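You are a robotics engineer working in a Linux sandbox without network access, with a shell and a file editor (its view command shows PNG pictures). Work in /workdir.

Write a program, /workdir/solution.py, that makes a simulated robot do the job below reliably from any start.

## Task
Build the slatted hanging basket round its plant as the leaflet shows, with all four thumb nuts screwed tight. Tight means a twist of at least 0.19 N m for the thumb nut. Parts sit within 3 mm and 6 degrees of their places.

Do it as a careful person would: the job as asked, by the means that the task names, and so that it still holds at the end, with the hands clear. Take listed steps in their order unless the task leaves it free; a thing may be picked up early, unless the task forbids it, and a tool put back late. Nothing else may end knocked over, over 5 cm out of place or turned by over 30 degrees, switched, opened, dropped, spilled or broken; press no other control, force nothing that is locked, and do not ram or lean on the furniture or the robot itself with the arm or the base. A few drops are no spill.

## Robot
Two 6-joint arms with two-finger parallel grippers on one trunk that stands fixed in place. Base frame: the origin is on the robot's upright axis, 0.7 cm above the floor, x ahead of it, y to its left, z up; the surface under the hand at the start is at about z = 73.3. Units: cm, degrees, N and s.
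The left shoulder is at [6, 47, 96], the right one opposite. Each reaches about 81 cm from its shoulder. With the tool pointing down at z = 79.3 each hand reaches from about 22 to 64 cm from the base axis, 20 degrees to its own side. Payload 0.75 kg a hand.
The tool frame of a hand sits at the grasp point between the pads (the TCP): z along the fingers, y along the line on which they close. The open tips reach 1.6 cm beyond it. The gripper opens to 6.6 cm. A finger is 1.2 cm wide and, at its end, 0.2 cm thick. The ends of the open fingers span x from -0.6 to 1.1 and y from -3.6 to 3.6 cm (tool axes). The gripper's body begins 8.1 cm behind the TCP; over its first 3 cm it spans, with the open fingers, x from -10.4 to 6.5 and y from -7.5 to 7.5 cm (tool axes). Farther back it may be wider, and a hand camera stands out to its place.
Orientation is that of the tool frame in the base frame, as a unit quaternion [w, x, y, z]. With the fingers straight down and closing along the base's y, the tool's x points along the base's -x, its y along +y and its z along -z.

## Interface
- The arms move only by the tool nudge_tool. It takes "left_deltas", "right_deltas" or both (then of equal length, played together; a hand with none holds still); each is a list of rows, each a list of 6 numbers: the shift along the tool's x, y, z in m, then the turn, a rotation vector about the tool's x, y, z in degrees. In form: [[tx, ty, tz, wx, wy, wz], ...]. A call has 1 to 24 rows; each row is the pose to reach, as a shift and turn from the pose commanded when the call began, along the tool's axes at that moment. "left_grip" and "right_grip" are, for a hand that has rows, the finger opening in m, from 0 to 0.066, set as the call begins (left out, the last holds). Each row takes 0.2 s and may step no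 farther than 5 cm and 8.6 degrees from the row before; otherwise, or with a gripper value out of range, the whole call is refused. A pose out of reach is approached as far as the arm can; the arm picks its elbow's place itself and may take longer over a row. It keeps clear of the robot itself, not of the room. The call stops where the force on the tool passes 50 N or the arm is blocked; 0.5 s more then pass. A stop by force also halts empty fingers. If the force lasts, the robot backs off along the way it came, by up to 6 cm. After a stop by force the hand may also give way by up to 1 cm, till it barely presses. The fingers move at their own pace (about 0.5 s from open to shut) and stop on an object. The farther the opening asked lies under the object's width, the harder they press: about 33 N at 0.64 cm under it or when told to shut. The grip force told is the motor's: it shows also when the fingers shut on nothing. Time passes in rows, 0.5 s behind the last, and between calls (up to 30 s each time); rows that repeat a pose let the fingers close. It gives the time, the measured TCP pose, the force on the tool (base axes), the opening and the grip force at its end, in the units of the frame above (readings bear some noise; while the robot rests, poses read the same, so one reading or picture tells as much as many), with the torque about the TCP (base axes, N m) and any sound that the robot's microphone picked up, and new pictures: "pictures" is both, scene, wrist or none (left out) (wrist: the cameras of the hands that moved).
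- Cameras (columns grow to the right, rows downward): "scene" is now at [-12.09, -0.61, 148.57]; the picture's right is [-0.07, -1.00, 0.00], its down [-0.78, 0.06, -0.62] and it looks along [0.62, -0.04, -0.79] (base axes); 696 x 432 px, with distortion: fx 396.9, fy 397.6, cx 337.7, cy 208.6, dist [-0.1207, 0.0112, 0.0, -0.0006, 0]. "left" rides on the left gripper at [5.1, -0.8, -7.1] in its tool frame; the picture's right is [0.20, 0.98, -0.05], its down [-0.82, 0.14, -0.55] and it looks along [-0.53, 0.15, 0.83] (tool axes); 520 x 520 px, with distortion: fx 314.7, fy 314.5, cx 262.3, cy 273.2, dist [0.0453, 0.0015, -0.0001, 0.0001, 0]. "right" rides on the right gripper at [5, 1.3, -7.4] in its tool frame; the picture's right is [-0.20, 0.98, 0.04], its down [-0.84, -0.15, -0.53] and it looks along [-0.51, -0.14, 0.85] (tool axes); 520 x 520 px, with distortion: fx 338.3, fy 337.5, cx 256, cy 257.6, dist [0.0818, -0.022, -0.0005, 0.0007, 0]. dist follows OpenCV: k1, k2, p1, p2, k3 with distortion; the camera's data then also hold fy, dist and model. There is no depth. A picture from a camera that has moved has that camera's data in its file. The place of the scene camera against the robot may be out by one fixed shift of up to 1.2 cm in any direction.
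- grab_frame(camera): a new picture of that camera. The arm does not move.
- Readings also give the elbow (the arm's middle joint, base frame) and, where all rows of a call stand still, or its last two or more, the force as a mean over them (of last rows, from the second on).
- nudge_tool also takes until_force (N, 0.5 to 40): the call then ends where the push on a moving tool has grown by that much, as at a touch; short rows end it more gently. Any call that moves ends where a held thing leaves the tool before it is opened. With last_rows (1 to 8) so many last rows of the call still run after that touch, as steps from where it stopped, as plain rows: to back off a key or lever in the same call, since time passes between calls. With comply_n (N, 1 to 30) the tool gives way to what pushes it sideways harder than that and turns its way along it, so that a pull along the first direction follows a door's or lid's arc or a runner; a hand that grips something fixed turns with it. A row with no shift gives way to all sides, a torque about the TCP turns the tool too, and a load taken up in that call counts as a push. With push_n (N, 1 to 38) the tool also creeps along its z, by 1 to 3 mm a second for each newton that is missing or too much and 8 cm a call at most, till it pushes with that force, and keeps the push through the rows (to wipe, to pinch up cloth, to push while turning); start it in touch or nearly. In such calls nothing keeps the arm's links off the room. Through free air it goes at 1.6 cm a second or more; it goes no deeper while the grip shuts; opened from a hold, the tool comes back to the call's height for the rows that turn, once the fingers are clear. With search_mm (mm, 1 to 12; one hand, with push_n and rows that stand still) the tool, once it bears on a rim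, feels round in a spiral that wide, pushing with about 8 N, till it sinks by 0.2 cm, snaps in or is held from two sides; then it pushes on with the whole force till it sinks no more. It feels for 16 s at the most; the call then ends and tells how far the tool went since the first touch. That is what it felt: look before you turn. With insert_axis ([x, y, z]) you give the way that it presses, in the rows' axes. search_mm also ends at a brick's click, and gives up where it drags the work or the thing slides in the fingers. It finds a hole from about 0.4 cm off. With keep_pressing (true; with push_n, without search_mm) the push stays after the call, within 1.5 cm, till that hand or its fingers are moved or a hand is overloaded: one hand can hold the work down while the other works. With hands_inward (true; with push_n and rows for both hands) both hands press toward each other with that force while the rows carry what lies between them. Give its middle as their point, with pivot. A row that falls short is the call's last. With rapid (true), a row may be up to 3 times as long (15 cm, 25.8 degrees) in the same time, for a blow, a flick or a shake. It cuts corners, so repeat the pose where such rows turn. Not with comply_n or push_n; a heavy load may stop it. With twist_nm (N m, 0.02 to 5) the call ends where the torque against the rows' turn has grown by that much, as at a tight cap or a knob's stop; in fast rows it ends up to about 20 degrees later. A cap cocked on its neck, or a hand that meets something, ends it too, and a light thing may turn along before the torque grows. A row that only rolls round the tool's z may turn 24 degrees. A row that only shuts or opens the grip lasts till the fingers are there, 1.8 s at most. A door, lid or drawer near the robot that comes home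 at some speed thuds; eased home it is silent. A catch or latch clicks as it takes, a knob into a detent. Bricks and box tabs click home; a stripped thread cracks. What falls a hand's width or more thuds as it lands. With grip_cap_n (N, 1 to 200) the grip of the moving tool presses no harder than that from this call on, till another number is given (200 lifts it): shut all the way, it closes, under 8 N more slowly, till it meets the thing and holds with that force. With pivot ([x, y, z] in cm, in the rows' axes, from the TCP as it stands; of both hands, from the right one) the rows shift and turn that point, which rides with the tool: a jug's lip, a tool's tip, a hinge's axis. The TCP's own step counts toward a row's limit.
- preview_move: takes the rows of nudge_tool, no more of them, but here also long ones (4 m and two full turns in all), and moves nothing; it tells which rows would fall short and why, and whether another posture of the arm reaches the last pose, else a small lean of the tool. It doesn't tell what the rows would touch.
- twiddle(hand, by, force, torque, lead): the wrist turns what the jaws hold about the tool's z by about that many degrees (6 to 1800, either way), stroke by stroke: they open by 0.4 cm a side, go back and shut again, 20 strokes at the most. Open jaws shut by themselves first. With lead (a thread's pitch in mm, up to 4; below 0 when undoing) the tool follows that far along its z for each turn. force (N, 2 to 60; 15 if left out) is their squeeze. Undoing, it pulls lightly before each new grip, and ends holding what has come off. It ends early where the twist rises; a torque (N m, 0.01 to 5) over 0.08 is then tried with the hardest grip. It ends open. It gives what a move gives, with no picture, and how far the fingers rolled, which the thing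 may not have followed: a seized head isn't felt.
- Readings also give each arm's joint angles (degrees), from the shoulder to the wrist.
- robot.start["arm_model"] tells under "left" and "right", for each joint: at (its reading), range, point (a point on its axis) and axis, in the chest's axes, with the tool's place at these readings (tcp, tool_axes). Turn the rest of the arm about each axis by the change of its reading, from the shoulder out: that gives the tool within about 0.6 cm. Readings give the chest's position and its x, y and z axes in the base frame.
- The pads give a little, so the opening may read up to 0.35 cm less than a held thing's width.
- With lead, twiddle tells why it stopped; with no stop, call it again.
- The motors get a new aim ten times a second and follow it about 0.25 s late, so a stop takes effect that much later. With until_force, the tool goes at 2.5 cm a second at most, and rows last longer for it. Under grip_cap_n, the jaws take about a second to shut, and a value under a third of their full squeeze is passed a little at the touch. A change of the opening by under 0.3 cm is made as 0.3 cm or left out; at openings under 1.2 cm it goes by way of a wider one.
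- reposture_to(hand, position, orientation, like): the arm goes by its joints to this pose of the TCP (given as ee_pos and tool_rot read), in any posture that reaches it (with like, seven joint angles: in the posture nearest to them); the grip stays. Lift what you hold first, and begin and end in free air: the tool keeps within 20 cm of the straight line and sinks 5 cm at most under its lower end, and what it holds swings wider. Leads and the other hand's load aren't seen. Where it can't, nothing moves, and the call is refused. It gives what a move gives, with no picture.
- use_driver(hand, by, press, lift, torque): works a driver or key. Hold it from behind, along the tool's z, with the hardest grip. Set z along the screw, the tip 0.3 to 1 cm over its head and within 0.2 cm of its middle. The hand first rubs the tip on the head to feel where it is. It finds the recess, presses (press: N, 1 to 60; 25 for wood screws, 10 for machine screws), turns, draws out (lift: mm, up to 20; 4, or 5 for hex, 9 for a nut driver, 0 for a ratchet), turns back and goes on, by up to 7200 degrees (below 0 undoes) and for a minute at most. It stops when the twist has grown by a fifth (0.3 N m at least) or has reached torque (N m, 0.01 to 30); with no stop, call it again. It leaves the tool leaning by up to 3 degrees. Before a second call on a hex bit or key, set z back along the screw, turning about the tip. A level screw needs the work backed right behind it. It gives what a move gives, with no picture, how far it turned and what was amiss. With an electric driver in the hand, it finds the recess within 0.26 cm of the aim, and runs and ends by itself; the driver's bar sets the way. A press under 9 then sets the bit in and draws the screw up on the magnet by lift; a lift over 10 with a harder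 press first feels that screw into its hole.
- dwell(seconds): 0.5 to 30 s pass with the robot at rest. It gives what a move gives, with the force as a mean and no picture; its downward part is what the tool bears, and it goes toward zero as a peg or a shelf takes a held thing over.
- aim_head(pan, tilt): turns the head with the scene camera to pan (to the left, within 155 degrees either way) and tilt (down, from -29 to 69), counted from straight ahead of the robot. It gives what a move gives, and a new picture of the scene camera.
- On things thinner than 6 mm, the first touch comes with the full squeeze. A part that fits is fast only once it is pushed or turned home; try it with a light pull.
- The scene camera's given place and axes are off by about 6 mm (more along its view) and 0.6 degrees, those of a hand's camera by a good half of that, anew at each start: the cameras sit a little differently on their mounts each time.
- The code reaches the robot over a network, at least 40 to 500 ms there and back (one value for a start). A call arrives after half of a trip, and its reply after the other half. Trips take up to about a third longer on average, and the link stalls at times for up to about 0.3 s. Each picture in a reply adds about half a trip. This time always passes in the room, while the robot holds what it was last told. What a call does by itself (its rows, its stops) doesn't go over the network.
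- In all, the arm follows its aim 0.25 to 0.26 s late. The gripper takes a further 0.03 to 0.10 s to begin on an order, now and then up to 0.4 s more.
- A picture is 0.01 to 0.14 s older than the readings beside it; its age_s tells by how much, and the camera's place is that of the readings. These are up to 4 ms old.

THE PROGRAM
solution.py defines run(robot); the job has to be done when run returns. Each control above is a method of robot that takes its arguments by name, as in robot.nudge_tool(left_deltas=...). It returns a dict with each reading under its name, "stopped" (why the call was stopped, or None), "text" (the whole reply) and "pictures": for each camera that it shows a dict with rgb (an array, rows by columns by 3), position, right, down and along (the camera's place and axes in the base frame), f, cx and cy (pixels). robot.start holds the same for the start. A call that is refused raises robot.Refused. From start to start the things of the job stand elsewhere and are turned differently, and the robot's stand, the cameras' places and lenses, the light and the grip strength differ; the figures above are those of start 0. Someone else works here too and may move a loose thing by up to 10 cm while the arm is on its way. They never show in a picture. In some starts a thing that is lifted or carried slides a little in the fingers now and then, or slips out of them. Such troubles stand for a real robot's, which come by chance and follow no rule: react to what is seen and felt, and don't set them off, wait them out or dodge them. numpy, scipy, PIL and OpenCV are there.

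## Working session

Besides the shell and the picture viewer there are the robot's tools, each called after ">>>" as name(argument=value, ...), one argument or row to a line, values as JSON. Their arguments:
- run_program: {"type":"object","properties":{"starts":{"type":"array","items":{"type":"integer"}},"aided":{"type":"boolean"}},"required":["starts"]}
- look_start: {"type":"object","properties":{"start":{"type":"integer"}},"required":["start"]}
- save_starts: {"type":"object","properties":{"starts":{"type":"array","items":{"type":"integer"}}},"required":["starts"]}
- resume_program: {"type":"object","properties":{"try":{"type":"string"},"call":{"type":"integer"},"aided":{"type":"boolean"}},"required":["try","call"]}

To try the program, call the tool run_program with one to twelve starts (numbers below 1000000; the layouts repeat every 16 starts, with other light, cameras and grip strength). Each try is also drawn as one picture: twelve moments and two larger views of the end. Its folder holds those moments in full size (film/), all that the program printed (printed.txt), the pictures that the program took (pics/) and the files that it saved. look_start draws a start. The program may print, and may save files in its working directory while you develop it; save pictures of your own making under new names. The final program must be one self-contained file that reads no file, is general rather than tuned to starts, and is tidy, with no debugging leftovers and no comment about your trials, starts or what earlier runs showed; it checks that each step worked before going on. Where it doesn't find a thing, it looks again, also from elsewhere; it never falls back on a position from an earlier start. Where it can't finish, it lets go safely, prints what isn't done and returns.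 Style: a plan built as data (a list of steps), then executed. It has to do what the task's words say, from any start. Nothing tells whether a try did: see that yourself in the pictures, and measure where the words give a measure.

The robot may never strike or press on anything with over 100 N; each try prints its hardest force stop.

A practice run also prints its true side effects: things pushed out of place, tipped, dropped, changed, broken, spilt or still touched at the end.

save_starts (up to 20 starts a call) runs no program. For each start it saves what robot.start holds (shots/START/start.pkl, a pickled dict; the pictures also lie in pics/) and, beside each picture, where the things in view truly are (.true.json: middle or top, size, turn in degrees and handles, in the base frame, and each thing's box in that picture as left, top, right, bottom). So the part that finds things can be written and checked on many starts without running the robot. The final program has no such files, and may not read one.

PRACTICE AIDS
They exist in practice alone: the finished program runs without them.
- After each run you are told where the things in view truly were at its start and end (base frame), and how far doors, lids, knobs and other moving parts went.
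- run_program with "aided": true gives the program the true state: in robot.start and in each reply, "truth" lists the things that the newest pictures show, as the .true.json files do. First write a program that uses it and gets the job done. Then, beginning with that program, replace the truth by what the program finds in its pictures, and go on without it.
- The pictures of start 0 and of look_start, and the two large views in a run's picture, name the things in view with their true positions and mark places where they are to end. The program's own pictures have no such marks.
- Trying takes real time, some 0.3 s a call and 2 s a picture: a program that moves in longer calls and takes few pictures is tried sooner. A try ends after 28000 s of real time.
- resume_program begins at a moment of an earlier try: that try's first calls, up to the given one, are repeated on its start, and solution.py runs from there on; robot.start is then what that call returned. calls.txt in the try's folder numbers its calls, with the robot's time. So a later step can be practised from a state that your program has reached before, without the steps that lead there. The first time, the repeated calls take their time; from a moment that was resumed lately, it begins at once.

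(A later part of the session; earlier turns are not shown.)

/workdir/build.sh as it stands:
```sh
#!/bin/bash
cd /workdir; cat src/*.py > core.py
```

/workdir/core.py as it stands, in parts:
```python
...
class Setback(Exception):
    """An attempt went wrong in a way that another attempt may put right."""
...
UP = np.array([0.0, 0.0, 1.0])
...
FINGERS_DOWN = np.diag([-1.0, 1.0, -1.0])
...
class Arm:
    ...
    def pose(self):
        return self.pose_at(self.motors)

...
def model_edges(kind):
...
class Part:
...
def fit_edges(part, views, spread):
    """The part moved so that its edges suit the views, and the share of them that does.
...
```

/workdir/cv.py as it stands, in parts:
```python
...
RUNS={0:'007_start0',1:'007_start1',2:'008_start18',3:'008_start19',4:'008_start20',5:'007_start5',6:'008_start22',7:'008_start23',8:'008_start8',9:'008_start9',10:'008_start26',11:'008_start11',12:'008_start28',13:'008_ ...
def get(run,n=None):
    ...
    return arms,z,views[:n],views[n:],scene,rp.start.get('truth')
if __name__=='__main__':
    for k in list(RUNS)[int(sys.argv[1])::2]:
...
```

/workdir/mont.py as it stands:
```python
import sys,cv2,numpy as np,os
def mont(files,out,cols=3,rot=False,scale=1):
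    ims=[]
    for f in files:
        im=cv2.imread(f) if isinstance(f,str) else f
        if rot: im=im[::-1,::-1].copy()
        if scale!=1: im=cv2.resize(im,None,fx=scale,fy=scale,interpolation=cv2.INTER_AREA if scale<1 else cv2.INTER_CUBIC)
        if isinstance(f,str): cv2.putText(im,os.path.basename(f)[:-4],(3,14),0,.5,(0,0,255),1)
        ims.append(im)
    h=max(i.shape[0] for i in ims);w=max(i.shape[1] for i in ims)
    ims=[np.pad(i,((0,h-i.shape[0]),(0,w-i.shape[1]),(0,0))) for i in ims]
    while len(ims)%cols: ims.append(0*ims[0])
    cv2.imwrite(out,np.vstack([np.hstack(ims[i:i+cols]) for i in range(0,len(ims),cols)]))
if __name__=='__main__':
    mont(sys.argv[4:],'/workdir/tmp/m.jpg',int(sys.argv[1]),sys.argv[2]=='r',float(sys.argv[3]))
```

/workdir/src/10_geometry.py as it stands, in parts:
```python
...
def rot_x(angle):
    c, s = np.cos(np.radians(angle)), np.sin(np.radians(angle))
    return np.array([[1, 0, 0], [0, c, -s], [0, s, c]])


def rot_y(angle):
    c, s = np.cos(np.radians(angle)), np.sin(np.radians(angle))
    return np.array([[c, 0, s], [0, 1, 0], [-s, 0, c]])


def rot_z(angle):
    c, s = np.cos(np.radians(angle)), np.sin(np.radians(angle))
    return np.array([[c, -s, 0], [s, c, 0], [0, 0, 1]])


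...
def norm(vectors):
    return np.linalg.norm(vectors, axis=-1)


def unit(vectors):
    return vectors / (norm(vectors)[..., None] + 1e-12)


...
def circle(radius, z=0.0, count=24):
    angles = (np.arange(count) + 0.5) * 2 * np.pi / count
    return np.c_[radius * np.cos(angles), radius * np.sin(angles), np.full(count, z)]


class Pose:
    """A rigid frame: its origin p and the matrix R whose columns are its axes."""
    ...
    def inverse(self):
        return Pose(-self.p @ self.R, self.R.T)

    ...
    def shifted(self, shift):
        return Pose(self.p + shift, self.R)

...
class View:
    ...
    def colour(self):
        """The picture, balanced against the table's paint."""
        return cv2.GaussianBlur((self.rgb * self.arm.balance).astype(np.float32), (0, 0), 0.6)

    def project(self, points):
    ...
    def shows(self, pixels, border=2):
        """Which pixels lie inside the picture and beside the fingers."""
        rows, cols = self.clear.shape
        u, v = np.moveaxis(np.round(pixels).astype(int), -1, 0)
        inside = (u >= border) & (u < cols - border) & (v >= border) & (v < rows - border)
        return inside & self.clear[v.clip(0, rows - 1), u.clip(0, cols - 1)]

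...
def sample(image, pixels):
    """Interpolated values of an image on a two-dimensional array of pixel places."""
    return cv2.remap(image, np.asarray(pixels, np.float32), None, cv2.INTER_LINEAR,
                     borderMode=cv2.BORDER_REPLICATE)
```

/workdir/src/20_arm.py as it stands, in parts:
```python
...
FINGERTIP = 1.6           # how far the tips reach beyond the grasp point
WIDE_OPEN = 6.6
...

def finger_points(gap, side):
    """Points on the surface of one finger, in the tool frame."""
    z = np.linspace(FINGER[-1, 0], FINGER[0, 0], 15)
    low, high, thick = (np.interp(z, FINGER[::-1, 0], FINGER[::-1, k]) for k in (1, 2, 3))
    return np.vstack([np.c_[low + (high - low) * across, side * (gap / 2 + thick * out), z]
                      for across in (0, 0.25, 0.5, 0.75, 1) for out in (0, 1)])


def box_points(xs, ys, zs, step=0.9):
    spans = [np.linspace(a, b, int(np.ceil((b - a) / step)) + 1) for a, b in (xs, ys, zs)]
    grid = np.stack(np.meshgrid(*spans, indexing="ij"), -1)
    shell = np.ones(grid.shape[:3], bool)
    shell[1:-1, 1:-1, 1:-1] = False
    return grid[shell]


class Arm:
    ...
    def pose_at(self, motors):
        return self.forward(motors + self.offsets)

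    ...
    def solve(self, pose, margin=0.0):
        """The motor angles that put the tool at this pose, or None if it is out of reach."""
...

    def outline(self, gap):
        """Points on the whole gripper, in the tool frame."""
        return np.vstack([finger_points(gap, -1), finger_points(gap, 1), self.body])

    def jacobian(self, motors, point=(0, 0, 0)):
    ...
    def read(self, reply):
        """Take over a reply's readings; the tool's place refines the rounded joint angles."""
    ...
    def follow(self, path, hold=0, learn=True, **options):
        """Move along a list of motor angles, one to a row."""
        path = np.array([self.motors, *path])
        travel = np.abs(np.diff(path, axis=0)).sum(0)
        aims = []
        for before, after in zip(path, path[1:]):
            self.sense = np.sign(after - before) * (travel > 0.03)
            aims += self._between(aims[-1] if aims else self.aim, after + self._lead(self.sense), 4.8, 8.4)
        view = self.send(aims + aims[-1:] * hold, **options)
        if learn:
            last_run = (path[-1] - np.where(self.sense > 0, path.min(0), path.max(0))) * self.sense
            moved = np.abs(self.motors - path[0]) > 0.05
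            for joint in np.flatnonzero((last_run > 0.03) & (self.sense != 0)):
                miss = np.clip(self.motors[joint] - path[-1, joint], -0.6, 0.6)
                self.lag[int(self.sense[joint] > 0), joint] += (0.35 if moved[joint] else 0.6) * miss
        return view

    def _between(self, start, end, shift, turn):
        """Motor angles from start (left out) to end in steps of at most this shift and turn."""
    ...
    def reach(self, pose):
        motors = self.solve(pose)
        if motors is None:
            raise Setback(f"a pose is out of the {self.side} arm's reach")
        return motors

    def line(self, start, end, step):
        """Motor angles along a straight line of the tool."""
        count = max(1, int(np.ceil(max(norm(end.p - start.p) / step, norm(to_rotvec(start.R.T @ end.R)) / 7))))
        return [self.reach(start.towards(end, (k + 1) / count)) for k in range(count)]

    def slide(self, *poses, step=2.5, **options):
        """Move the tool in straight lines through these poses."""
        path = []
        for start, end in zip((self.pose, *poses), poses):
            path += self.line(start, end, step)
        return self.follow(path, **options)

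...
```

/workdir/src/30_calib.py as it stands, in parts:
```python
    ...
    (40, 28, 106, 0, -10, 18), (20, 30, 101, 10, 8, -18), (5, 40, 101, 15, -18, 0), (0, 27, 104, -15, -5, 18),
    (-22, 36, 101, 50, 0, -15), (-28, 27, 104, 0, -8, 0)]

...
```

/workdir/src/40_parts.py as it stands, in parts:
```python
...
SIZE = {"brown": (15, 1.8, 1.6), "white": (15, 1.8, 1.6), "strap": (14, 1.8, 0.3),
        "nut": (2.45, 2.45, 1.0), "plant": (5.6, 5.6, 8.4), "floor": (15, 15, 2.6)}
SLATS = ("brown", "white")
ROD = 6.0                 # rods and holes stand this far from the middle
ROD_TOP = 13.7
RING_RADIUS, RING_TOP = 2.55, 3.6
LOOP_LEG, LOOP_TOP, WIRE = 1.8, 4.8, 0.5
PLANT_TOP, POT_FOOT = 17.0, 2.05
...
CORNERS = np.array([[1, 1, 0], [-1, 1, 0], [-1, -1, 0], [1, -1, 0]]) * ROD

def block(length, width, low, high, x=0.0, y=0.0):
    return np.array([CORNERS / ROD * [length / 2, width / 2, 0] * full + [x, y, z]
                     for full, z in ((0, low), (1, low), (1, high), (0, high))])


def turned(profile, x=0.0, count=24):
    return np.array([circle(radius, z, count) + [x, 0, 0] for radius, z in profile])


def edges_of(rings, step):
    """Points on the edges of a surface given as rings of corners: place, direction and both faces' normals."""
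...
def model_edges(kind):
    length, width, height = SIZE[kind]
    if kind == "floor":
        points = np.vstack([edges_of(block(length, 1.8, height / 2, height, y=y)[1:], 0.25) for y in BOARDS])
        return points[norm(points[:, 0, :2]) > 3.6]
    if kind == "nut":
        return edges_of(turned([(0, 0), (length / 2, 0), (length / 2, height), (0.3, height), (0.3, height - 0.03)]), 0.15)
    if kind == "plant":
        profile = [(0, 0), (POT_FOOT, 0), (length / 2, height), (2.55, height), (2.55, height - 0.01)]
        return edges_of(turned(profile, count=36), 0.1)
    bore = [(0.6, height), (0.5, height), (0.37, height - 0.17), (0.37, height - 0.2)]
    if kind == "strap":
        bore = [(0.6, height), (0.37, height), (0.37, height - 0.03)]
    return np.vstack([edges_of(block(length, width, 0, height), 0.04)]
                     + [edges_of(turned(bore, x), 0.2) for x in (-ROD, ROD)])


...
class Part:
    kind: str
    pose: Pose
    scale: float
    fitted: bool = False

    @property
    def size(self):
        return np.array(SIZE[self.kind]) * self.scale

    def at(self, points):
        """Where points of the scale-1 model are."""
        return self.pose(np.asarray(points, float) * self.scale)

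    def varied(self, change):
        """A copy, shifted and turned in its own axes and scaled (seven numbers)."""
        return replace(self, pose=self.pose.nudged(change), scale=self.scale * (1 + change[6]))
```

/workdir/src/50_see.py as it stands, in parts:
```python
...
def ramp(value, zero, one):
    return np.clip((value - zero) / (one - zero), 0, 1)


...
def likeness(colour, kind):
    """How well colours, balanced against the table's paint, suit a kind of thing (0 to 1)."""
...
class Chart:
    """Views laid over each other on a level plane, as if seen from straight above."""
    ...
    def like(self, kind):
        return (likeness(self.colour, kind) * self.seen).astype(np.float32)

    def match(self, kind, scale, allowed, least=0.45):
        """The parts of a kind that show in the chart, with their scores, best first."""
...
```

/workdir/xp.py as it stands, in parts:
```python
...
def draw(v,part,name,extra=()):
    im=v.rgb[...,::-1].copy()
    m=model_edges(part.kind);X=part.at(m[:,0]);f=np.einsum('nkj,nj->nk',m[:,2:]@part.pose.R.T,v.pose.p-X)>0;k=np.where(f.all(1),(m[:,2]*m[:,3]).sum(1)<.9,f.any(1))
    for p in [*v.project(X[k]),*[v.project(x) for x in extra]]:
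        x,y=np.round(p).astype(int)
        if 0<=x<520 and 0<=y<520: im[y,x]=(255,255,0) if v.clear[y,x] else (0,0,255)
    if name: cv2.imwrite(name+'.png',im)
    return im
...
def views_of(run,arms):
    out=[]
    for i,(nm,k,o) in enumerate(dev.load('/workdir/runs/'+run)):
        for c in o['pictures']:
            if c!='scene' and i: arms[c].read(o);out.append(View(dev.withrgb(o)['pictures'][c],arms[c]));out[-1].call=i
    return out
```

>>> resume_program(
  try="008_start19",
  call=40,
)

```text
start 19: the program crashed; ended at 281 s after 31 calls; force stops 0; side effects: none; picture: runs/011_start19/film.png
truly, at the start (base frame, cm): slatted basket floor middle [45.7, -27.6, 80.4], turned -92.0 degrees; potted calibrachoa middle [62.1, -19.3, 81.8], turned -120.0 degrees; brown slat middle [55.0, -46.7, 74.4], turned -161.0 degrees; brown slat middle [56.0, -71.1, 74.4], turned 1.0 degrees; brown slat middle [45.3, -16.2, 74.4], turned -173.0 degrees; brown slat middle [36.8, -45.1, 74.4], turned -2.0 degrees; white slat middle [41.7, -4.6, 74.4], turned 176.0 degrees; white slat middle [46.7, -10.4, 74.4], turned 9.0 degrees; white slat middle [35.9, 15.0, 74.4], turned 31.0 degrees; white slat middle [36.5, -40.6, 74.4], turned 1.0 degrees; brown slat middle [60.9, 6.4, 74.4], turned -89.0 degrees; brown slat middle [36.4, -57.8, 74.4], turned -8.0 degrees; brown slat middle [50.0, 5.8, 74.4], turned 158.0 degrees; brown slat middle [33.6, -67.1, 74.4], turned -43.0 degrees; hanger strap middle [60.5, -8.9, 76.0], turned 53.0 degrees; hanger strap middle [54.1, -61.0, 76.0], turned -151.0 degrees
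truly, at the end (base frame, cm): slatted basket floor middle [45.7, -27.1, 80.4], turned -92.0 degrees; potted calibrachoa middle [62.1, -19.3, 81.8], turned -120.0 degrees; brown slat middle [55.0, -46.7, 74.4], turned -161.0 degrees; brown slat middle [56.0, -71.1, 74.4], turned 1.0 degrees; brown slat middle [45.3, -16.2, 74.4], turned -173.0 degrees; brown slat middle [36.8, -45.1, 74.4], turned -2.0 degrees; white slat middle [41.7, -4.6, 74.4], turned 176.0 degrees; white slat middle [46.7, -10.4, 74.4], turned 9.0 degrees; white slat middle [35.9, 15.0, 74.4], turned 31.0 degrees; white slat middle [36.5, -40.6, 74.4], turned 1.0 degrees; brown slat middle [60.9, 6.4, 74.4], turned -89.0 degrees; brown slat middle [36.4, -57.8, 74.4], turned -8.0 degrees; brown slat middle [50.0, 5.8, 74.4], turned 158.0 degrees; brown slat middle [33.6, -67.1, 74.4], turned -43.0 degrees; hanger strap middle [60.5, -8.9, 76.0], turned 53.0 degrees; hanger strap middle [54.1, -61.0, 76.0], turned -151.0 degrees
Traceback (most recent call last):
  File "solution.py", line 45, in run
    Q,H=pick('p',P,G,6.6,13,[.4,.4,.2,1,1,0,0],grip_cap_n=8)
        ~~~~^^^^^^^^^^^^^^^^^^^^^^^^^^^^^^^^^^^^^^^^^^^^^^^^
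  File "solution.py", line 7, in pick
    a.swing(Pose([*(P.pose@G).p[:2],100],(P.pose@G).R),grip=6.6)
    ~~~~~~~^^^^^^^^^^^^^^^^^^^^^^^^^^^^^^^^^^^^^^^^^^^^^^^^^^^^^
  File "/workdir/core.py", line 384, in swing
    return self.follow(self._between(self.motors, self.reach(pose), 3.8, 7.5), **options)
                                                  ~~~~~~~~~~^^^^^^
  File "/workdir/core.py", line 367, in reach
    raise Setback(f"a pose is out of the {self.side} arm's reach")
core.Setback: a pose is out of the right arm's reach
```

```bash
cd /workdir && d=$(ls -dt runs/*|head -1); cat $d/log.txt; python3 mont.py 5 r .75 $d/n?.png $d/[fps]?.png
```

```text
n 0.95 [ 47.11 -41.81  74.01] [0. 0. 0.]
n 0.90 [ 47.08 -41.81  74.03] [0. 0. 0.]
miss [ 0.18 -0.08  0.42] [ 0.12  0.45 -0.12]
[-3.8 -0.6  1.9]
   >> [] [-3.1, -1.6, 1.7] [0.03, -0.06, 0.0] 2.3 33.2
inhand 0.97 [0.08 0.02 0.02] [0.   0.36 0.  ]
vs nominal [0.16 0.03 0.45] [ 0.23  0.03 -0.01]
0.0 False
True [-0.01 -0.02  0.33]
-0.2 [-0.01 -0.05 -0.03]
   >> [] [-0.6, -1.0, 13.8] [-0.01, 0.2, -0.08] 2.3 32.9
-0.5 [ 0.01 -0.05 -0.06]
   >> [] [-5.3, -2.7, 21.9] [-0.13, 0.24, -0.04] 2.3 32.8
60 [ 0.06 -0.03 -0.09]
   >> [] [-3.2, -0.5, 17.2] [-0.18, 0.21, 0.0] 2.32 33.3
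120 [ 0.09 -0.04 -0.16]
   >> [] [-1.8, -0.1, 15.7] [-0.11, 0.14, 0.03] 2.32 33.0
   >> ['fingers rolled: 720.0', 'strokes: 5'] [-2.4, -1.3, 0.2] [-0.02, -0.03, 0.04] 6.59 0.0
[-0.52 -0.06 -0.22] [ 24.91  10.28 112.78  -4.    56.8  143.2 ] 195.0
   >> ['fingers rolled: 622.0', 'strokes: 5', 'stopped: the grip shut on nothing'] [0.8, -0.1, 1.0] [-0.01, 0.07, 0.0] 0.0 25.9
[0.15 0.69 0.78] [ 24.89  10.39 110.36  -3.2   59.28  -4.6 ] 260.0
f 0.95 [ 45.58 -27.61  73.61] [-0.23  0.2  -6.1 ]
f 0.94 [ 45.6  -27.6   73.58] [-0.21  0.18 -6.18]
miss [ 0.13 -0.06  0.29] [0.13 0.25 0.21]
[-2.  -0.1  4.2]
   >> [] [-2.3, -1.2, 4.9] [0.32, -0.15, 0.01] 4.92 33.2
inhand 0.93 [ 0.02 -0.04 -0.02] [ 0.21 -0.87 -0.07]
vs nominal [0.14 0.01 0.27] [ 0.29 -1.04  0.23]
floor 0.936317389888208 [-0.03  0.46  0.  ] [-0.   -0.    0.02]
```

View /workdir/tmp/m.jpg

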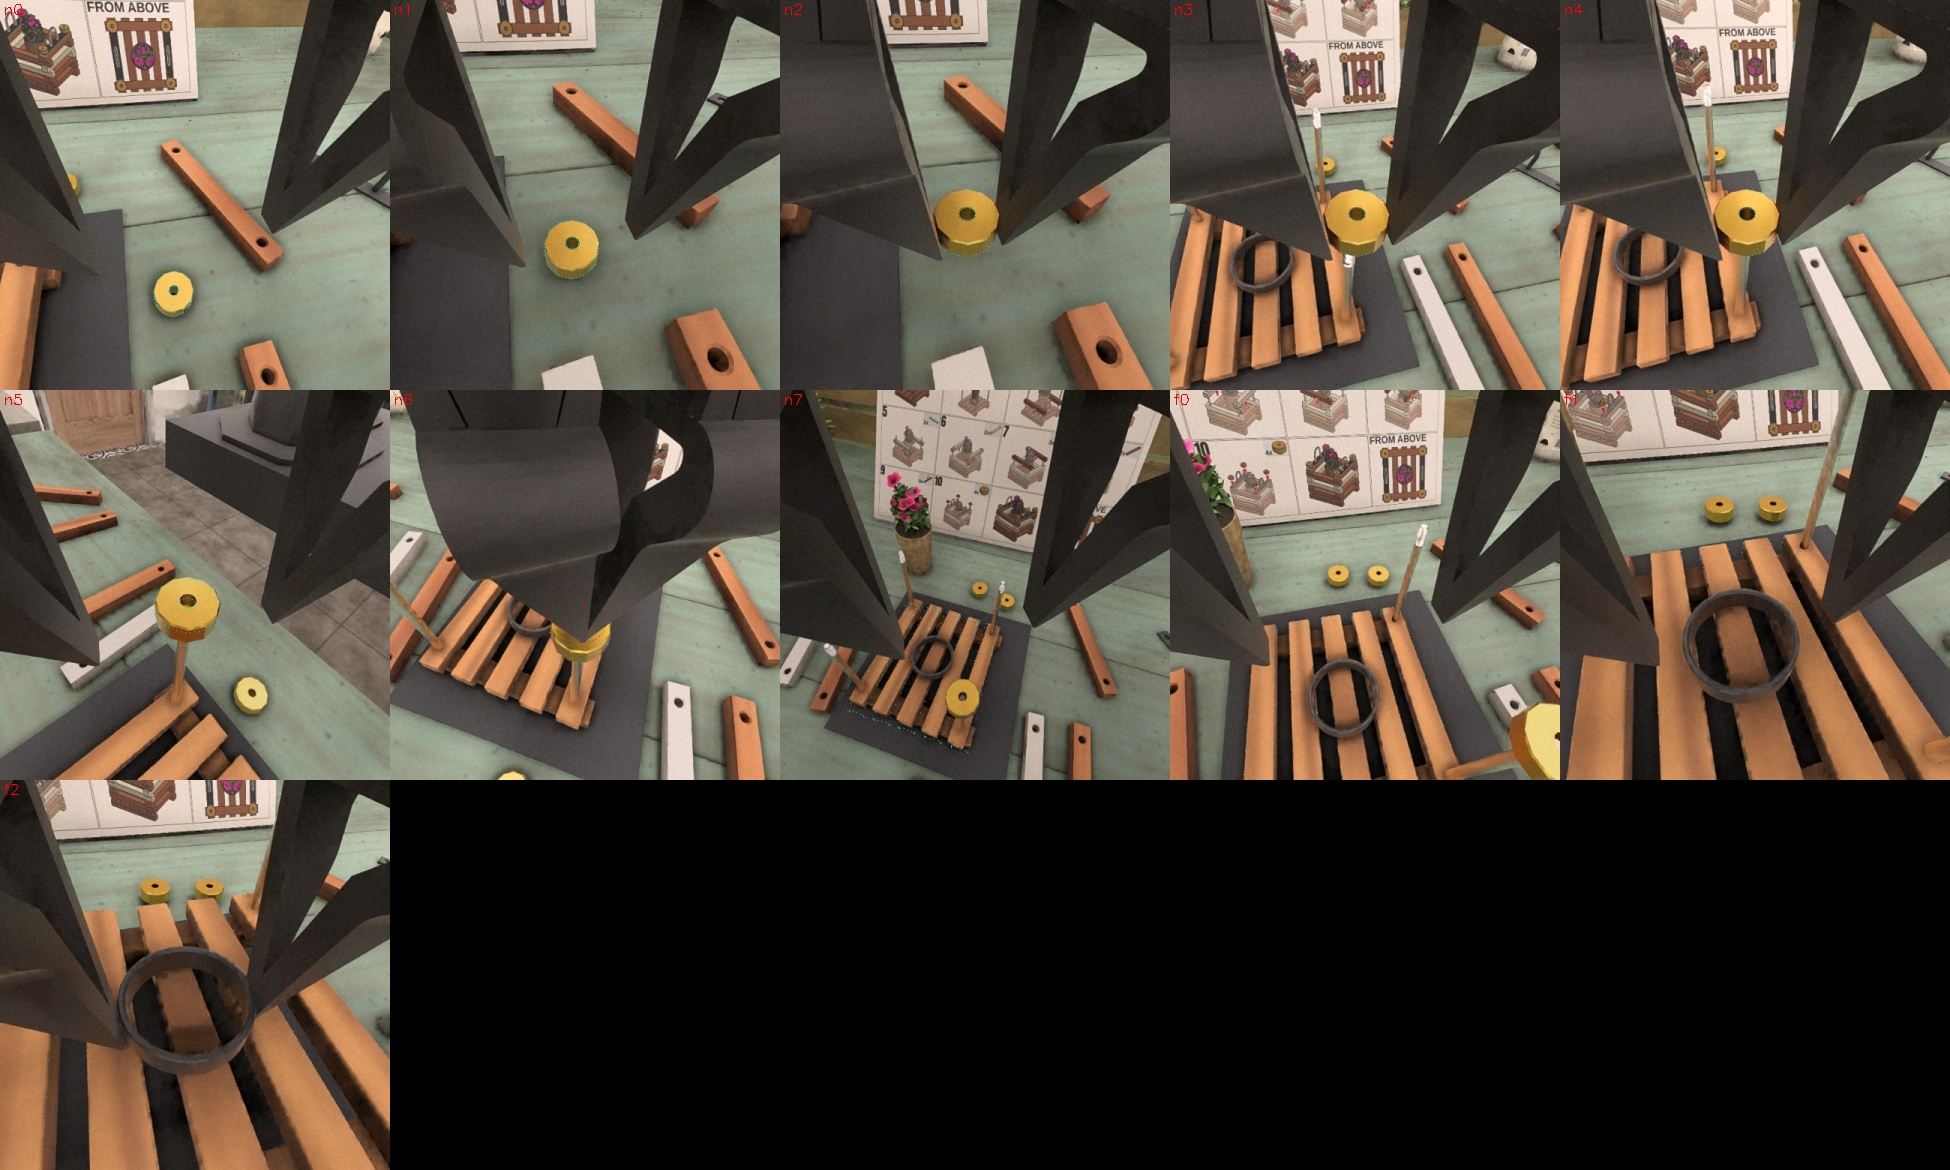

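```bash
cd /workdir && cat > t9.py <<'EOF'
from xp import *; from mont import mont; import core
arms,z,v,e,sc,T=get(3);V=views_of('011_start19',arms);s=14.4/15;out=[]
print([(w.call,w.gap) for w in V])
def crop(w,P,h,z=0):
    c=w.project(P.at([0,0,z])).astype(int).clip(h,520-h);return cv2.resize(draw(w,P,None)[c[1]-h:c[1]+h,c[0]-h:c[0]+h],(480,480),interpolation=cv2.INTER_NEAREST)
for h in (.8,.9,1,1.1,1.2,1.3):
    core.SIZE['nut']=(2.45,2.45,h);model_edges.cache_clear();Q,sh=fit_edges(Part('nut',Pose([47.08,-41.8,75-h]),s),V[:2],[.2,.2,.2,0,0,0,.04]);print(h,sh,Q.scale/s,Q.pose.p)
core.SIZE['nut']=(2.45,2.45,1.1);model_edges.cache_clear()
F,sh=fit_edges(Part('floor',Pose([45.6,-27.6,73.6],rot_z(-6)),s),V[10:13],[.3,.3,.2,.3,.3,1,0]);tip=min(F.at(CORNERS+UP*ROD_TOP),key=arms['right'].reach_to);print(tip)
for i in (2,7,8,10):
    w=V[i];N,sh=fit_edges(Part('nut',Pose(w.tool([0,0,1.5]) if i<9 else tip-UP*.5),s),[w],[.4,.4,.4,0,0,0,0]);print(i,sh,N.pose.p);out.append(crop(w,N,60,.5))
mont(out,'tmp/m.png',4,True)
EOF
python3 t9.py
```

```text
[(3, 6.6), (4, 4.2), (7, 2.3), (9, 2.3), (12, 2.3), (13, 2.3), (14, 2.32), (15, 2.32), (17, 6.59), (19, 0.0), (21, 4.94), (24, 6.6), (25, 6.6), (28, 4.92), (31, 6.6)]
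0.8 0.9076861171218255 1.0296529719758534 [ 47.11 -41.82  74.09]
0.9 0.9259269063834282 1.0239283687941398 [ 47.12 -41.82  73.99]
1 0.9210663663982831 1.0154896857181548 [ 47.12 -41.82  73.92]
1.1 0.9166255633273831 1.0061914372518828 [ 47.13 -41.82  73.84]
1.2 0.8782796088695061 1.0019713362099565 [ 47.14 -41.83  73.74]
1.3 0.8365352450112181 1.0008475925392093 [ 47.15 -41.83  73.64]
[ 39.22 -32.7   86.71]
2 0.9281994713641111 [ 46.86 -41.83  76.03]
7 0.9341370520707327 [ 39.2  -33.2   86.41]
8 0.7915919516483071 [ 38.5  -33.3   86.33]
10 0.9654873648505959 [ 39.3  -32.67  86.28]
```

View /workdir/tmp/m.png

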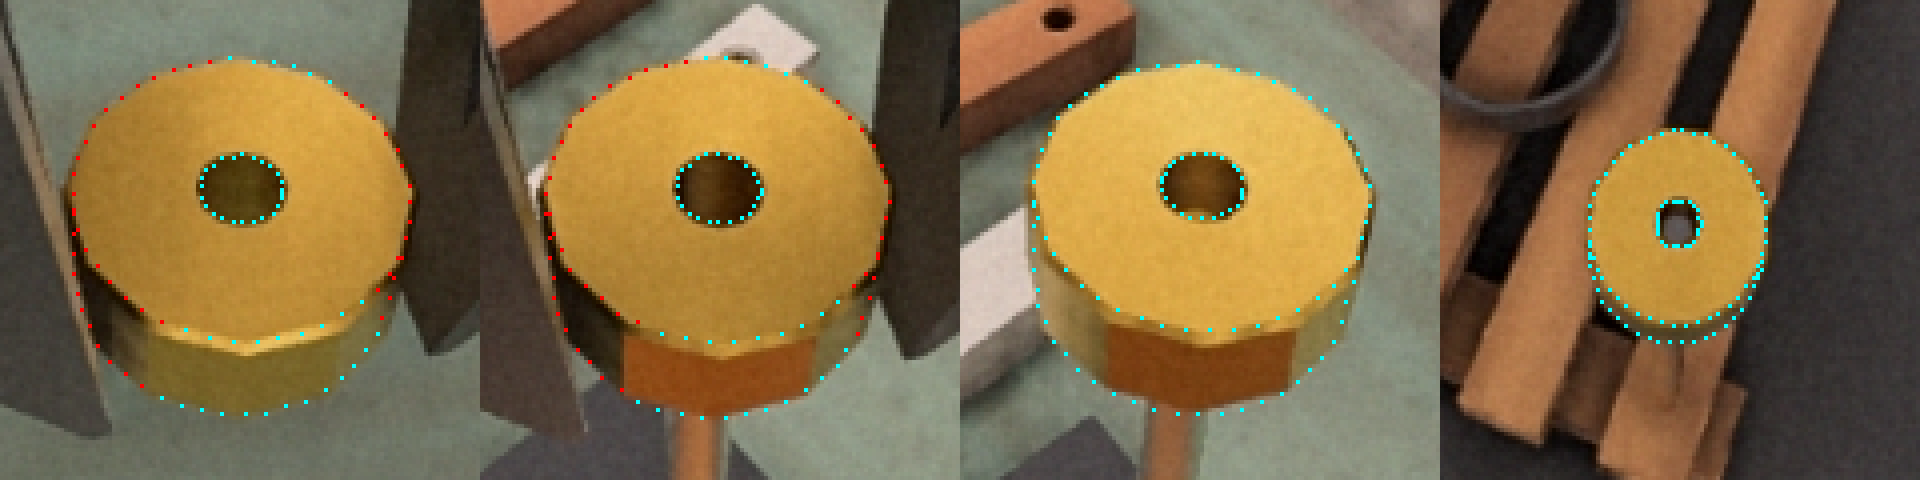

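```bash
cd /workdir && python3 - <<'EOF'
s=open('src/40_parts.py').read()
s=s.replace('"nut": (2.45, 2.45, 1.0)','"nut": (2.46, 2.46, 1.1)').replace("(0.3, height), (0.3, height - 0.03)","(0.31, height), (0.31, height - 0.03)")
s=s.replace('''    bore = [(0.6, height), (0.5, height), (0.37, height - 0.17), (0.37, height - 0.2)]
    if kind == "strap":
        bore = [(0.6, height), (0.37, height), (0.37, height - 0.03)]
    return np.vstack([edges_of(block(length, width, 0, height), 0.04)]
                     + [edges_of(turned(bore, x), 0.2) for x in (-ROD, ROD)])
''','''    edges = [edges_of(block(length, width, 0, height), 0.04)]
    bore = [(0.6, height), (0.5, height), (0.37, height - 0.17), (0.37, height - 0.2)]
    if kind == "strap":
        bore = [(0.6, height), (0.38, height), (0.38, height - 0.03)]
        wire, bend = circle(WIRE / 2, 0, 18) - [LOOP_LEG, 0, 0], LOOP_TOP - LOOP_LEG - WIRE / 2
        arch = [wire @ rot_y(angle).T + UP * bend for angle in range(0, 181, 15)]
        edges.append(edges_of(np.array([wire + UP * height, *arch, arch[-1] + UP * (height - bend)]), 0.08))
    return np.vstack(edges + [edges_of(turned(bore, x), 0.2) for x in (-ROD, ROD)])
''')
s=s.replace('''

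def block(''','''
# The room that things take up, as rounded prisms: x, y, half length, half width, radius, foot, top.
RODS = [(x, y, 0, 0, 0.3, 2.6, ROD_TOP) for x, y, _ in CORNERS]
PRISMS = {"brown": [(0, 0, 7.4, 0.8, 0.1, 0, 1.6)], "white": [(0, 0, 7.4, 0.8, 0.1, 0, 1.6)],
          "strap": [(0, 0, 6.9, 0.8, 0.1, 0, 0.3), (0, 0, 1.8, 0, 0.25, 0, 3.6), (0, 0, 1.2, 0, 0.25, 0, LOOP_TOP)],
          "nut": [(0, 0, 0, 0, 1.25, 0, 1.1)],
          "plant": [(0, 0, 0, 0, 2.4, 0, 4), (0, 0, 0, 0, 2.8, 4, PLANT_TOP)],
          "floor": [(0, 0, 7.4, 7.4, 0.1, 0, 2.6), (0, 0, 0, 0, RING_RADIUS, 0, RING_TOP), *RODS],
          "rods": RODS,
          "basket": [(0, 0, 7.4, 7.4, 0.1, 0, ROD_TOP), (0, 0, 0, 0, 2.8, 0, 2.6 + PLANT_TOP),
                     (0, 0, 1.8, ROD, 0.25, 0, 12.2 + LOOP_TOP)]}


def block(''')
s=s.replace("    fitted: bool = False\n","    built: bool = False\n    view: View = None       # the close view that it was last measured in\n")
s=s.rstrip()+'''

    @property
    def upright(self):
        return self.pose.R[2, 2] > 0.95

    def skin(self):
        return self.at(model_skin(self.kind))


@cache
def model_skin(kind):
    """Points all over a part's surface."""
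    return np.vstack([box_points((x - a - r, x + a + r), (y - b - r, y + b + r), (low, high), 1.2) if a else
                      np.vstack([circle(r, z, int(3 + 3 * r)) + [x, y, 0] for z in np.linspace(low, high, 8)])
                      for x, y, a, b, r, low, high in PRISMS[kind]])


@dataclass(eq=False)
class Grasp:
    tool: Pose              # in the part's frame
    width: float
    opening: float
    approach: float         # length of the straight way in, along the fingers
    cost: float
    builds: bool            # whether the part can be built in with it


def grasp_at(contact, width, play, sole, yaw, lean, roll=0, cost=0.0, builds=False, approach=3.0, beyond=1.8):
    """A grasp at a point of a part, with the fingertips staying above the height of sole."""
    turn = rot_z(yaw) @ rot_x(roll) @ rot_y(-lean) @ FINGERS_DOWN
    opening = min(width + 2 * play, WIDE_OPEN)
    room = contact[2] - sole - 0.65 * abs(turn[2, 0]) - (opening / 2 + 0.2) * abs(turn[2, 1])
    beyond = min(beyond, room / -turn[2, 2])
    return Grasp(Pose(contact + turn[:, 2] * (beyond - FINGERTIP), turn), width, opening, approach,
                 cost + abs(lean) / 30 + abs(roll) / 8, builds)


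@cache
def grasps_of(kind, scale):
    """The ways to take an upright part, the best first."""
    def point(x, y, z):
        return np.array([x, y, z]) * scale

    width = SIZE[kind][1] * scale
    if kind in SLATS:
        grasps = [grasp_at(rot_z(yaw) @ point(x, 0, 0.9), width, 0.5 if roll else 0.7, 0.15 if roll else 0.35,
                           yaw, lean, roll, cost=-min(lean, 8) / 15, builds=x == -4.3 and not roll and lean <= 32)
                  for yaw in (0, 180) for x in (-4.3, 0, 4.3) for lean in (-20, -10, 0, 8, 16, 24, 32, 42)
                  for roll in (0, -12, 12, -24, 24, -32, 32)]
    elif kind == "strap":
        leans = (-20, -10, 0, 10, 20, 30, 40, 48)
        grasps = [grasp_at(point(0, 0, 4.3), WIRE * scale, 1.0, 1.0, yaw, lean, roll, builds=not roll and lean <= 20)
                  for yaw in (0, 180) for lean in leans for roll in (0, -12, 12, -24, 24)]
        grasps += [grasp_at(point(0, 0, 2.6), (2 * LOOP_LEG + WIRE) * scale, 0.9, 1.0, yaw + skew, lean,
                            cost=0.5 + abs(skew) / 10, approach=4.5)
                   for yaw in (-90, 90) for skew in (0, -15, 15) for lean in leans]
    elif kind == "nut":
        grasps = [grasp_at(point(0, 0, 0.7), width, 0.7, 0.2, yaw, lean, builds=not lean)
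                  for yaw in range(0, 360, 15) for lean in (-30, -15, 0, 12, 22, 32, 42)]
    elif kind == "plant":
        grasps = [grasp_at(point(0, 0, 7.9), width, 1.0, 0, yaw, lean, builds=True, approach=6.5, beyond=1.3)
                  for yaw in range(0, 360, 10) for lean in (42, 50, 60)]
    else:
        grasps = [grasp_at(point(0, 0, 3.2), 2 * RING_RADIUS * scale, 1.0, 2.8 * scale, yaw, lean, approach=4.5)
                  for yaw in range(0, 360, 15) for lean in (-8, 0, 8, 16)]
        grasps += [grasp_at(rot_z(yaw) @ point(-6.2, y, 2.1), 1.8 * scale, 0.35, 1.55 * scale, yaw, lean,
                            cost=6 + abs(y))
                   for yaw in (0, 180) for y in (0, -3, 3) for lean in (20, 30, 40)]
    return sorted(grasps, key=lambda grasp: grasp.cost)


'''
open('src/40_parts.py','w').write(s)
s=open('src/50_see.py').read()
s=s.replace('''PROBE = ''','''def find_plant(views, places, scale):
    """The plant at the one of these places where the most views show a pot under blossoms."""
    votes = []
    for kind, heights, blur in (("pot", (1, 2.5), 2), ("flower", (12, 14.5), 9)):
        total, count = 0, 0.5
        for view in views:
            mask = cv2.GaussianBlur(likeness(view.colour, kind), (0, 0), blur)
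            for height in heights:
                points = places + UP * height * scale
                pixels = view.project(points)
                good = view.shows(pixels) & ((points - view.pose.p) @ view.pose.R[:, 2] > 3)
                total, count = total + good * sample(mask, pixels[None])[0], count + good
        votes.append(total / count)
    score = (votes[0] + 0.15) * votes[1]
    return Part("plant", Pose(places[score.argmax()]), scale) if score.max() > 0.05 else None


PROBE = ''',1)
open('src/50_see.py','w').write(s)
s=open('src/30_calib.py').read()
s=s.replace("(-22, 36, 101, 50, 0, -15), (-28,","(-22, 36, 101, 50, 0, -15), (-38, 31, 106, -35, 0, 0), (-28,")
open('src/30_calib.py','w').write(s)
s=open('src/20_arm.py').read()
s=s.replace('''    def outline(self, gap):
        """Points on the whole gripper, in the tool frame."""
        return np.vstack([finger_points(gap, -1), finger_points(gap, 1), self.body])
''','''    def forearm(self, motors):
        """Points along the arm's middle line from the wrist to the elbow."""
        joints, tool = motors + self.offsets, self.pose_at(motors)
        elbow = self.shoulder + rot_z(joints[0]) @ rot_y(joints[1]) @ self.upper
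        return np.linspace(tool([0, 0, -self.hand]), elbow, 12)
''')
s=s.replace("def finger_points(gap, side):","@cache\ndef finger_points(gap, side):")
open('src/20_arm.py','w').write(s)
EOF
cat > src/60_bench.py <<'EOF'
# ---------------------------------------------------------------- the table and what is on it

KIT = {"brown": 8, "white": 4, "strap": 2, "nut": 4}
PLATFORM = (0, 0, 20, 62, 0.1, 0, 84)       # the robot's own stand, as a prism
FOREARM_RADIUS = 4.0
ON_TABLE = (0.4, 0.4, 0.3, 0.4, 0.4, 2, 0)  # spread of a part that a chart has shown
ROUND_ON_TABLE = (0.3, 0.3, 0.3, 0, 0, 0, 0)
POT_ON_TABLE = (0.8, 0.8, 0.25, 2, 2, 0, 0)


def spread_on_table(kind):
    return np.array({"nut": ROUND_ON_TABLE, "plant": POT_ON_TABLE}.get(kind, ON_TABLE))


def views_onto(point, views, steep=0.5, most=8):
    """The views that show a point best."""
    good = [view for view in views if unit(point - view.pose.p)[2] < -steep and view.shows(view.project(point), 20)]
    return sorted(good, key=lambda view: norm(point - view.pose.p))[:most]


def morph(mask, operation, size):
    return cv2.morphologyEx(mask.astype(np.uint8), operation,
                            cv2.getStructuringElement(cv2.MORPH_ELLIPSE, (size, size))) > 0


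class Bench:
    """What is known of the table: its extent, the tall things that stand on it, and the parts."""

    CELL = 0.3

    def __init__(self, views, height):
        self.height, self.parts, self.floor, self.site = height, [], None, None
        chart = self.chart(views, 0.0)
        paint = morph(cv2.blur(chart.like("table"), (5, 5)) > 0.5, cv2.MORPH_OPEN, 5)
        patches = ndimage.label(morph(paint, cv2.MORPH_DILATE, 9))[0]
        paint &= patches == np.bincount(patches[patches > 0]).argmax()
        hull = cv2.convexHull(cv2.findNonZero(paint.astype(np.uint8)))
        self.points, top = chart.points, cv2.fillConvexPoly(np.zeros(paint.shape, np.uint8), hull, 1) > 0
        tall = morph(morph(chart.like("paper") > 0.5, cv2.MORPH_OPEN, 9) & top, cv2.MORPH_CLOSE, 25)
        tall = morph(tall, cv2.MORPH_OPEN, 21)
        self.mat = morph(chart.like("strap") > 0.5, cv2.MORPH_OPEN, 9) & top
        self.from_tall = ndimage.distance_transform_edt(~tall) * self.CELL if tall.any() else np.full(top.shape, 99.0)
        self.from_edge = ndimage.distance_transform_edt(top) * self.CELL
        self.from_mat = ndimage.distance_transform_edt(~self.mat & top) * self.CELL
        self.open = (self.from_edge > 0.9) & (self.from_tall > 1)

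    def chart(self, views, height):
        return Chart(views, [49, 0, self.height + height], (40, 112), self.CELL, 0.45)

    def look_up(self, layer, points):
        index = np.round((points[..., :2] - self.points[0, 0, :2]) / self.CELL).astype(int)
        return layer[index[..., 0].clip(0, layer.shape[0] - 1), index[..., 1].clip(0, layer.shape[1] - 1)]

    def loose(self, *kinds):
        return [part for part in self.parts
                if not part.built and part is not self.floor and (part.kind in kinds or not kinds)]

    def take_stock(self, views):
        """Find anew the floor, unless it is built on, and all loose parts."""
        self.parts = [part for part in self.parts if part.built]
        if not self.parts:
            found = self.chart(views, SIZE["floor"][2]).match("floor", 1.0, self.open)
            if not found:
                raise Setback("the basket's floor is nowhere to be seen")
            floor = found[0][1]
            self.floor = fit_edges(floor, views_onto(floor.pose.p, views), (0.5, 0.5, 0.4, 1, 1, 2, 0.04))[0]
        self.parts.append(self.floor)
        scale = self.floor.scale
        allowed = self.open & (np.abs(self.floor.pose.inverse(self.points)[..., :2]).max(-1) > 7.8 * scale)
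        if not any(part.kind == "plant" for part in self.parts):
            plant = find_plant(views, self.points[::3, ::3][allowed[::3, ::3]], scale)
            if plant:
                self.parts.append(fit_edges(plant, views_onto(plant.at(UP * 4), views, 0.3), POT_ON_TABLE)[0])
                allowed &= norm((self.points - self.parts[-1].pose.p)[..., :2]) > 3
        raised = self.chart(views, 1.3)
        for kind, count in KIT.items():
            count -= sum(part.kind == kind for part in self.parts)
            chart = self.chart(views, 0.3) if kind == "strap" else raised
            self.parts += [part for _, part in chart.match(kind, scale, allowed, 0.55)[:count]]
        for part in self.loose(*KIT):
            part.pose.p[2] = self.height


class Room:
    """The free space among some parts, the tall things on the table and the robot's stand."""

    def __init__(self, bench, parts):
        self.bench = bench
        frames = [Pose()] + [part.pose for part in parts for _ in PRISMS[part.kind]]
        sizes = np.vstack([PLATFORM] + [np.array(PRISMS[part.kind]) * part.scale for part in parts])
        self.axes = np.array([frame.R for frame in frames])
        self.middles = np.array([frame([x, y, (low + high) / 2]) for frame, (x, y, *_, low, high) in zip(frames, sizes)])
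        self.halves, self.radii = np.c_[sizes[:, 2:4], (sizes[:, 6] - sizes[:, 5]) / 2], sizes[:, 4]

    def _gaps(self, points, which=slice(None)):
        beyond = np.abs((points - self.middles[which, None]) @ self.axes[which]) - self.halves[which, None]
        aside = norm(np.maximum(beyond[..., :2], 0)) - self.radii[which, None]
        return np.where((aside > 0) & (beyond[..., 2] > 0), np.hypot(aside, beyond[..., 2]),
                        np.maximum(aside, beyond[..., 2]))

    def gaps(self, points, enough=6.0):
        """How far each point is from the nearest thing; the table's top doesn't count."""
        middle = (points.min(0) + points.max(0)) / 2
        near = self._gaps(middle[None])[:, 0] < norm(points - middle).max() + enough
        tall = np.maximum(self.bench.look_up(self.bench.from_tall, points), points[:, 2] - self.bench.height - 32)
        return np.minimum(self._gaps(points, near).min(0, initial=enough), tall)

    def around(self, arm, motors, opening, load=None):
        """The least gap between the arm, with its load if one is given, and anything else."""
        tool = arm.pose_at(motors)
        fingers = tool(np.vstack([finger_points(round(opening, 1), side) for side in (-1, 1)]))
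        body = tool(arm.body)
        gap = min(self.gaps(fingers).min(), self.gaps(body).min() - 0.3, body[:, 2].min() - self.bench.height - 0.3,
                  self.gaps(arm.forearm(motors), 10).min() - FOREARM_RADIUS)
        return gap if load is None else min(gap, self.gaps(tool(load)).min())

    def strain(self, arm, pose, grasp, lift=2.5, least=0.35):
        """How awkward it is to take or leave a part at this pose; infinite if it can't be done."""
        tool = pose @ grasp.tool
        stations = []
        for station in (tool, tool.raised(lift), tool @ Pose([0, 0, -grasp.approach])):
            stations.append(arm.solve(station, margin=3))
            if stations[-1] is None:
                return np.inf
        gap = np.inf
        for motors in stations:
            gap = min(gap, self.around(arm, motors, grasp.opening))
            if gap < least:
                return np.inf
        elbow, wrist = np.min(stations, 0)[[2, 4]]
        return 2 * ramp(gap, 1.5, 0.3) + ramp(elbow, 50, 24) + ramp(wrist, 30, 17)

    def route(self, arm, goal, opening, load=None):
        """Motor angles along a clear way to a pose, as low as the things in between allow."""
        start, end, best, least = arm.pose, arm.reach(goal), None, 0.6
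        ends = [self.around(arm, motors, opening, load) for motors in (arm.motors, end)]
        tips = np.vstack([finger_points(round(opening, 1), -1), finger_points(round(opening, 1), 1)]
                         + ([] if load is None else [load]))
        lowest = min(start(tips)[:, 2].min() - 0.3, goal(tips)[:, 2].min() - 0.3, self.bench.height + 2.5)
        for backing, height in itertools.product((0, 6, 12), (0, 5, 8, 12, 16.5, 20, 23.5, 27)):
            stops = [self._lifted(arm, pose @ Pose([0, 0, -backing]), tips, height) for pose in (start, goal)]
            if not all(stops):
                continue
            path = (arm.way(arm.motors, stops[0]) + arm.sweep(arm.reach(stops[0]), arm.reach(stops[1]))
                    + arm.way(arm.reach(stops[1]), goal))
            lack = 0.0
            for before, after in zip([arm.motors] + path, path):
                for motors in ((before + after) / 2, after):
                    tool = arm.pose_at(motors)
                    wanted = min(1.8, *(gap - 0.2 + 0.1 * norm(tool.p - pose.p) for gap, pose in zip(ends, (start, goal))))
                    lack = max(lack, wanted - self.around(arm, motors, opening, load), lowest - tool(tips)[:, 2].min())
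                if lack >= least:
                    break
            if lack < least:
                best, least = path, lack
            if least <= 0:
                break
        if best is None:
            raise Setback(f"there is no clear way for the {arm.side} arm")
        return best

    def _lifted(self, arm, pose, tips, height):
        """The pose lifted until these tool points are so high over the table, drawn in as far as reach demands."""
        pose = pose.raised(max(0.0, self.bench.height + height - pose(tips)[:, 2].min()))
        inward = unit((arm.shoulder - pose.p) * [1, 1, 0])
        poses = (pose.shifted(inward * pull) for pull in range(0, 16, 2))
        return next((pose for pose in poses if arm.solve(pose) is not None), None)


EOF
python3 - <<'EOF'
s=open('/workdir/src/20_arm.py').read()
s=s.replace('''    def slide(self, *poses''','''    def sweep(self, start, end):
        """Motor angles along the joints' shortest way, with a pause at its start so that no corner is cut."""
        return [start] + self._between(start, end, 3.4, 7.5)

    def way(self, start, pose):
        """Motor angles to a pose: along a straight line if the arm can follow one."""
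        try:
            return [start] + self.line(self.pose_at(start), pose, 2.5)
        except Setback:
            return self.sweep(start, self.reach(pose))

    def slide(self, *poses''')
s=s.replace("self.follow(self._between(self.motors, self.reach(pose), 3.8, 7.5), **options)","self.follow(self.sweep(self.motors, self.reach(pose))[1:], **options)")
s=s.replace("""            self.sense = np.sign(after - before) * (travel > 0.03)
""","""            self.sense = np.where(np.abs(after - before) > 1e-4, np.sign(after - before), self.sense) * (travel > 0.03)
""")
open('/workdir/src/20_arm.py','w').write(s)
s=open('/workdir/src/50_see.py').read()
s=s.replace('''    if kind == "strap":
        return ramp(green, 0.88''','''    if kind == "paper":
        return ramp(green, 0.7, 0.85) * ramp(mint, 0.06, 0.03) * ramp(warmth, 0.3, 0.2)
    if kind == "strap":
        return ramp(green, 0.88''')
open('/workdir/src/50_see.py','w').write(s)
EOF
./build.sh; cat > t5.py <<'EOF'
from cv import *; import time; from mont import mont
def plot(B,v):
    im=(B.chart(v,0).colour[...,::-1]*150).clip(0,255).astype(np.uint8).copy()
    for m,c in ((B.from_edge>0,(255,255,0)),(B.from_tall==0,(0,0,255)),(B.mat,(255,0,255))): cv2.drawContours(im,cv2.findContours(m.astype(np.uint8),0,1)[0],-1,c,1)
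    for p in B.parts:
        for q in ((p.skin()-B.points[0,0])/B.CELL).round().astype(int): im[q[0]%im.shape[0],q[1]%im.shape[1]]={'brown':(255,0,0),'white':(0,0,0),'strap':(0,255,255),'nut':(0,0,255)}.get(p.kind,(0,255,0))
    return im[::-1,::-1][:,90:]
if __name__=='__main__':
  out=[]
  for k in RUNS:
    a,z,v,e,sc,T=get(k);s=T[2]['size'][0]/15;t0=time.time()
    B=Bench(v,z);B.take_stock(v)
    print(k,round(B.floor.scale/s,3),*[p.kind[0]+('' if p.kind=='nut' else '%.1f'%min(norm(p.pose.p[:2]-t['centre'][:2]) for t in T if p.kind.replace('plant','potted') in t['name'])) for p in B.parts],'%.0fs'%(time.time()-t0))
    out.append(plot(B,v));pickle.dump((a,B),open(f'cache/bench{k}.pkl','wb'))
  mont(out,'tmp/m.jpg',3)
EOF
python3 t5.py
```

```text
0 1.005 f0.2 p0.6 b0.1 b0.3 b0.3 b0.2 b0.0 b0.3 b0.1 b0.1 w0.2 w0.3 w0.2 w0.3 s0.2 s0.4 n n n 4s
1 1.001 f0.1 p0.4 b0.1 b0.3 b0.0 b0.1 b0.0 b0.2 b0.1 b0.1 w0.1 w0.1 w0.1 w0.3 s0.1 s0.1 n n n n 3s
2 1.003 f0.7 p0.6 b0.3 b0.4 b0.3 b0.8 b0.8 b0.7 b0.9 b0.7 w0.4 w0.1 w0.6 w0.4 s0.9 s0.5 n n n n 4s
3 0.995 f0.6 p1.1 b0.7 b0.6 b1.2 b1.0 b0.7 b0.9 b0.9 b0.9 w0.5 w0.4 w0.5 w0.3 s1.0 s0.7 n n n n 4s
4 1.0 f0.3 p0.4 b0.4 b0.4 b0.3 b0.6 b0.4 b0.3 b0.4 b0.3 w0.4 w0.4 w0.3 w0.3 s0.5 s0.4 n n n n 3s
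5 1.0 f0.3 p0.3 b0.1 b0.2 b0.2 b0.5 b0.3 b0.2 b0.1 b0.0 w0.2 w0.2 w0.6 w0.2 s0.2 s0.4 n n n 3s
6 0.998 f0.2 p0.2 b0.3 b0.1 b0.1 b0.3 b0.1 b0.1 b0.3 b0.3 w0.2 w0.5 w0.1 w0.3 s0.3 s0.3 n n n n 3s
7 1.002 f0.4 p0.5 b0.2 b0.2 b0.5 b0.5 b0.6 b0.8 b0.6 b0.4 w0.5 w0.2 w0.6 w0.4 s0.2 s0.5 n n n n 3s
8 0.998 f0.2 p0.2 b0.2 b0.2 b0.2 b0.3 b0.0 b0.2 b0.4 w0.2 w0.6 w0.0 w0.2 s0.2 s0.4 n n n 4s
9 1.002 f0.0 p0.2 b0.2 b0.1 b0.1 b0.3 b0.2 b0.2 b0.4 b0.1 w0.1 w0.3 w0.2 w0.1 s0.2 s0.2 n n n n 4s
10 0.999 f0.2 p0.3 b0.4 b0.1 b0.3 b0.2 b0.2 b0.2 b0.4 b0.1 w0.4 w0.4 w0.4 w0.4 s0.4 s0.4 n n n n 4s
11 0.999 f0.9 p1.3 b1.0 b1.3 b0.7 b0.8 b0.7 b1.0 b1.1 b1.3 w1.3 w1.2 w0.6 w0.5 s1.2 s0.9 n n n n 3s
12 0.999 f0.8 p0.9 b1.1 b0.7 b1.1 b1.2 b0.9 b1.3 b0.6 b0.6 w1.2 w0.9 w1.3 w0.8 s0.6 s1.4 n n n n 4s
13 1.001 f0.2 p0.1 b0.2 b0.1 b0.1 b0.2 b0.1 b0.1 b0.1 b0.1 w0.0 w0.2 w0.4 w0.1 s0.1 s0.3 n n n n 4s
14 0.999 f0.1 p0.3 b0.2 b0.2 b0.1 b0.1 b0.2 b0.2 b0.2 b0.0 w0.3 w0.2 w0.1 w0.4 s0.4 s0.2 n n n n 4s
```

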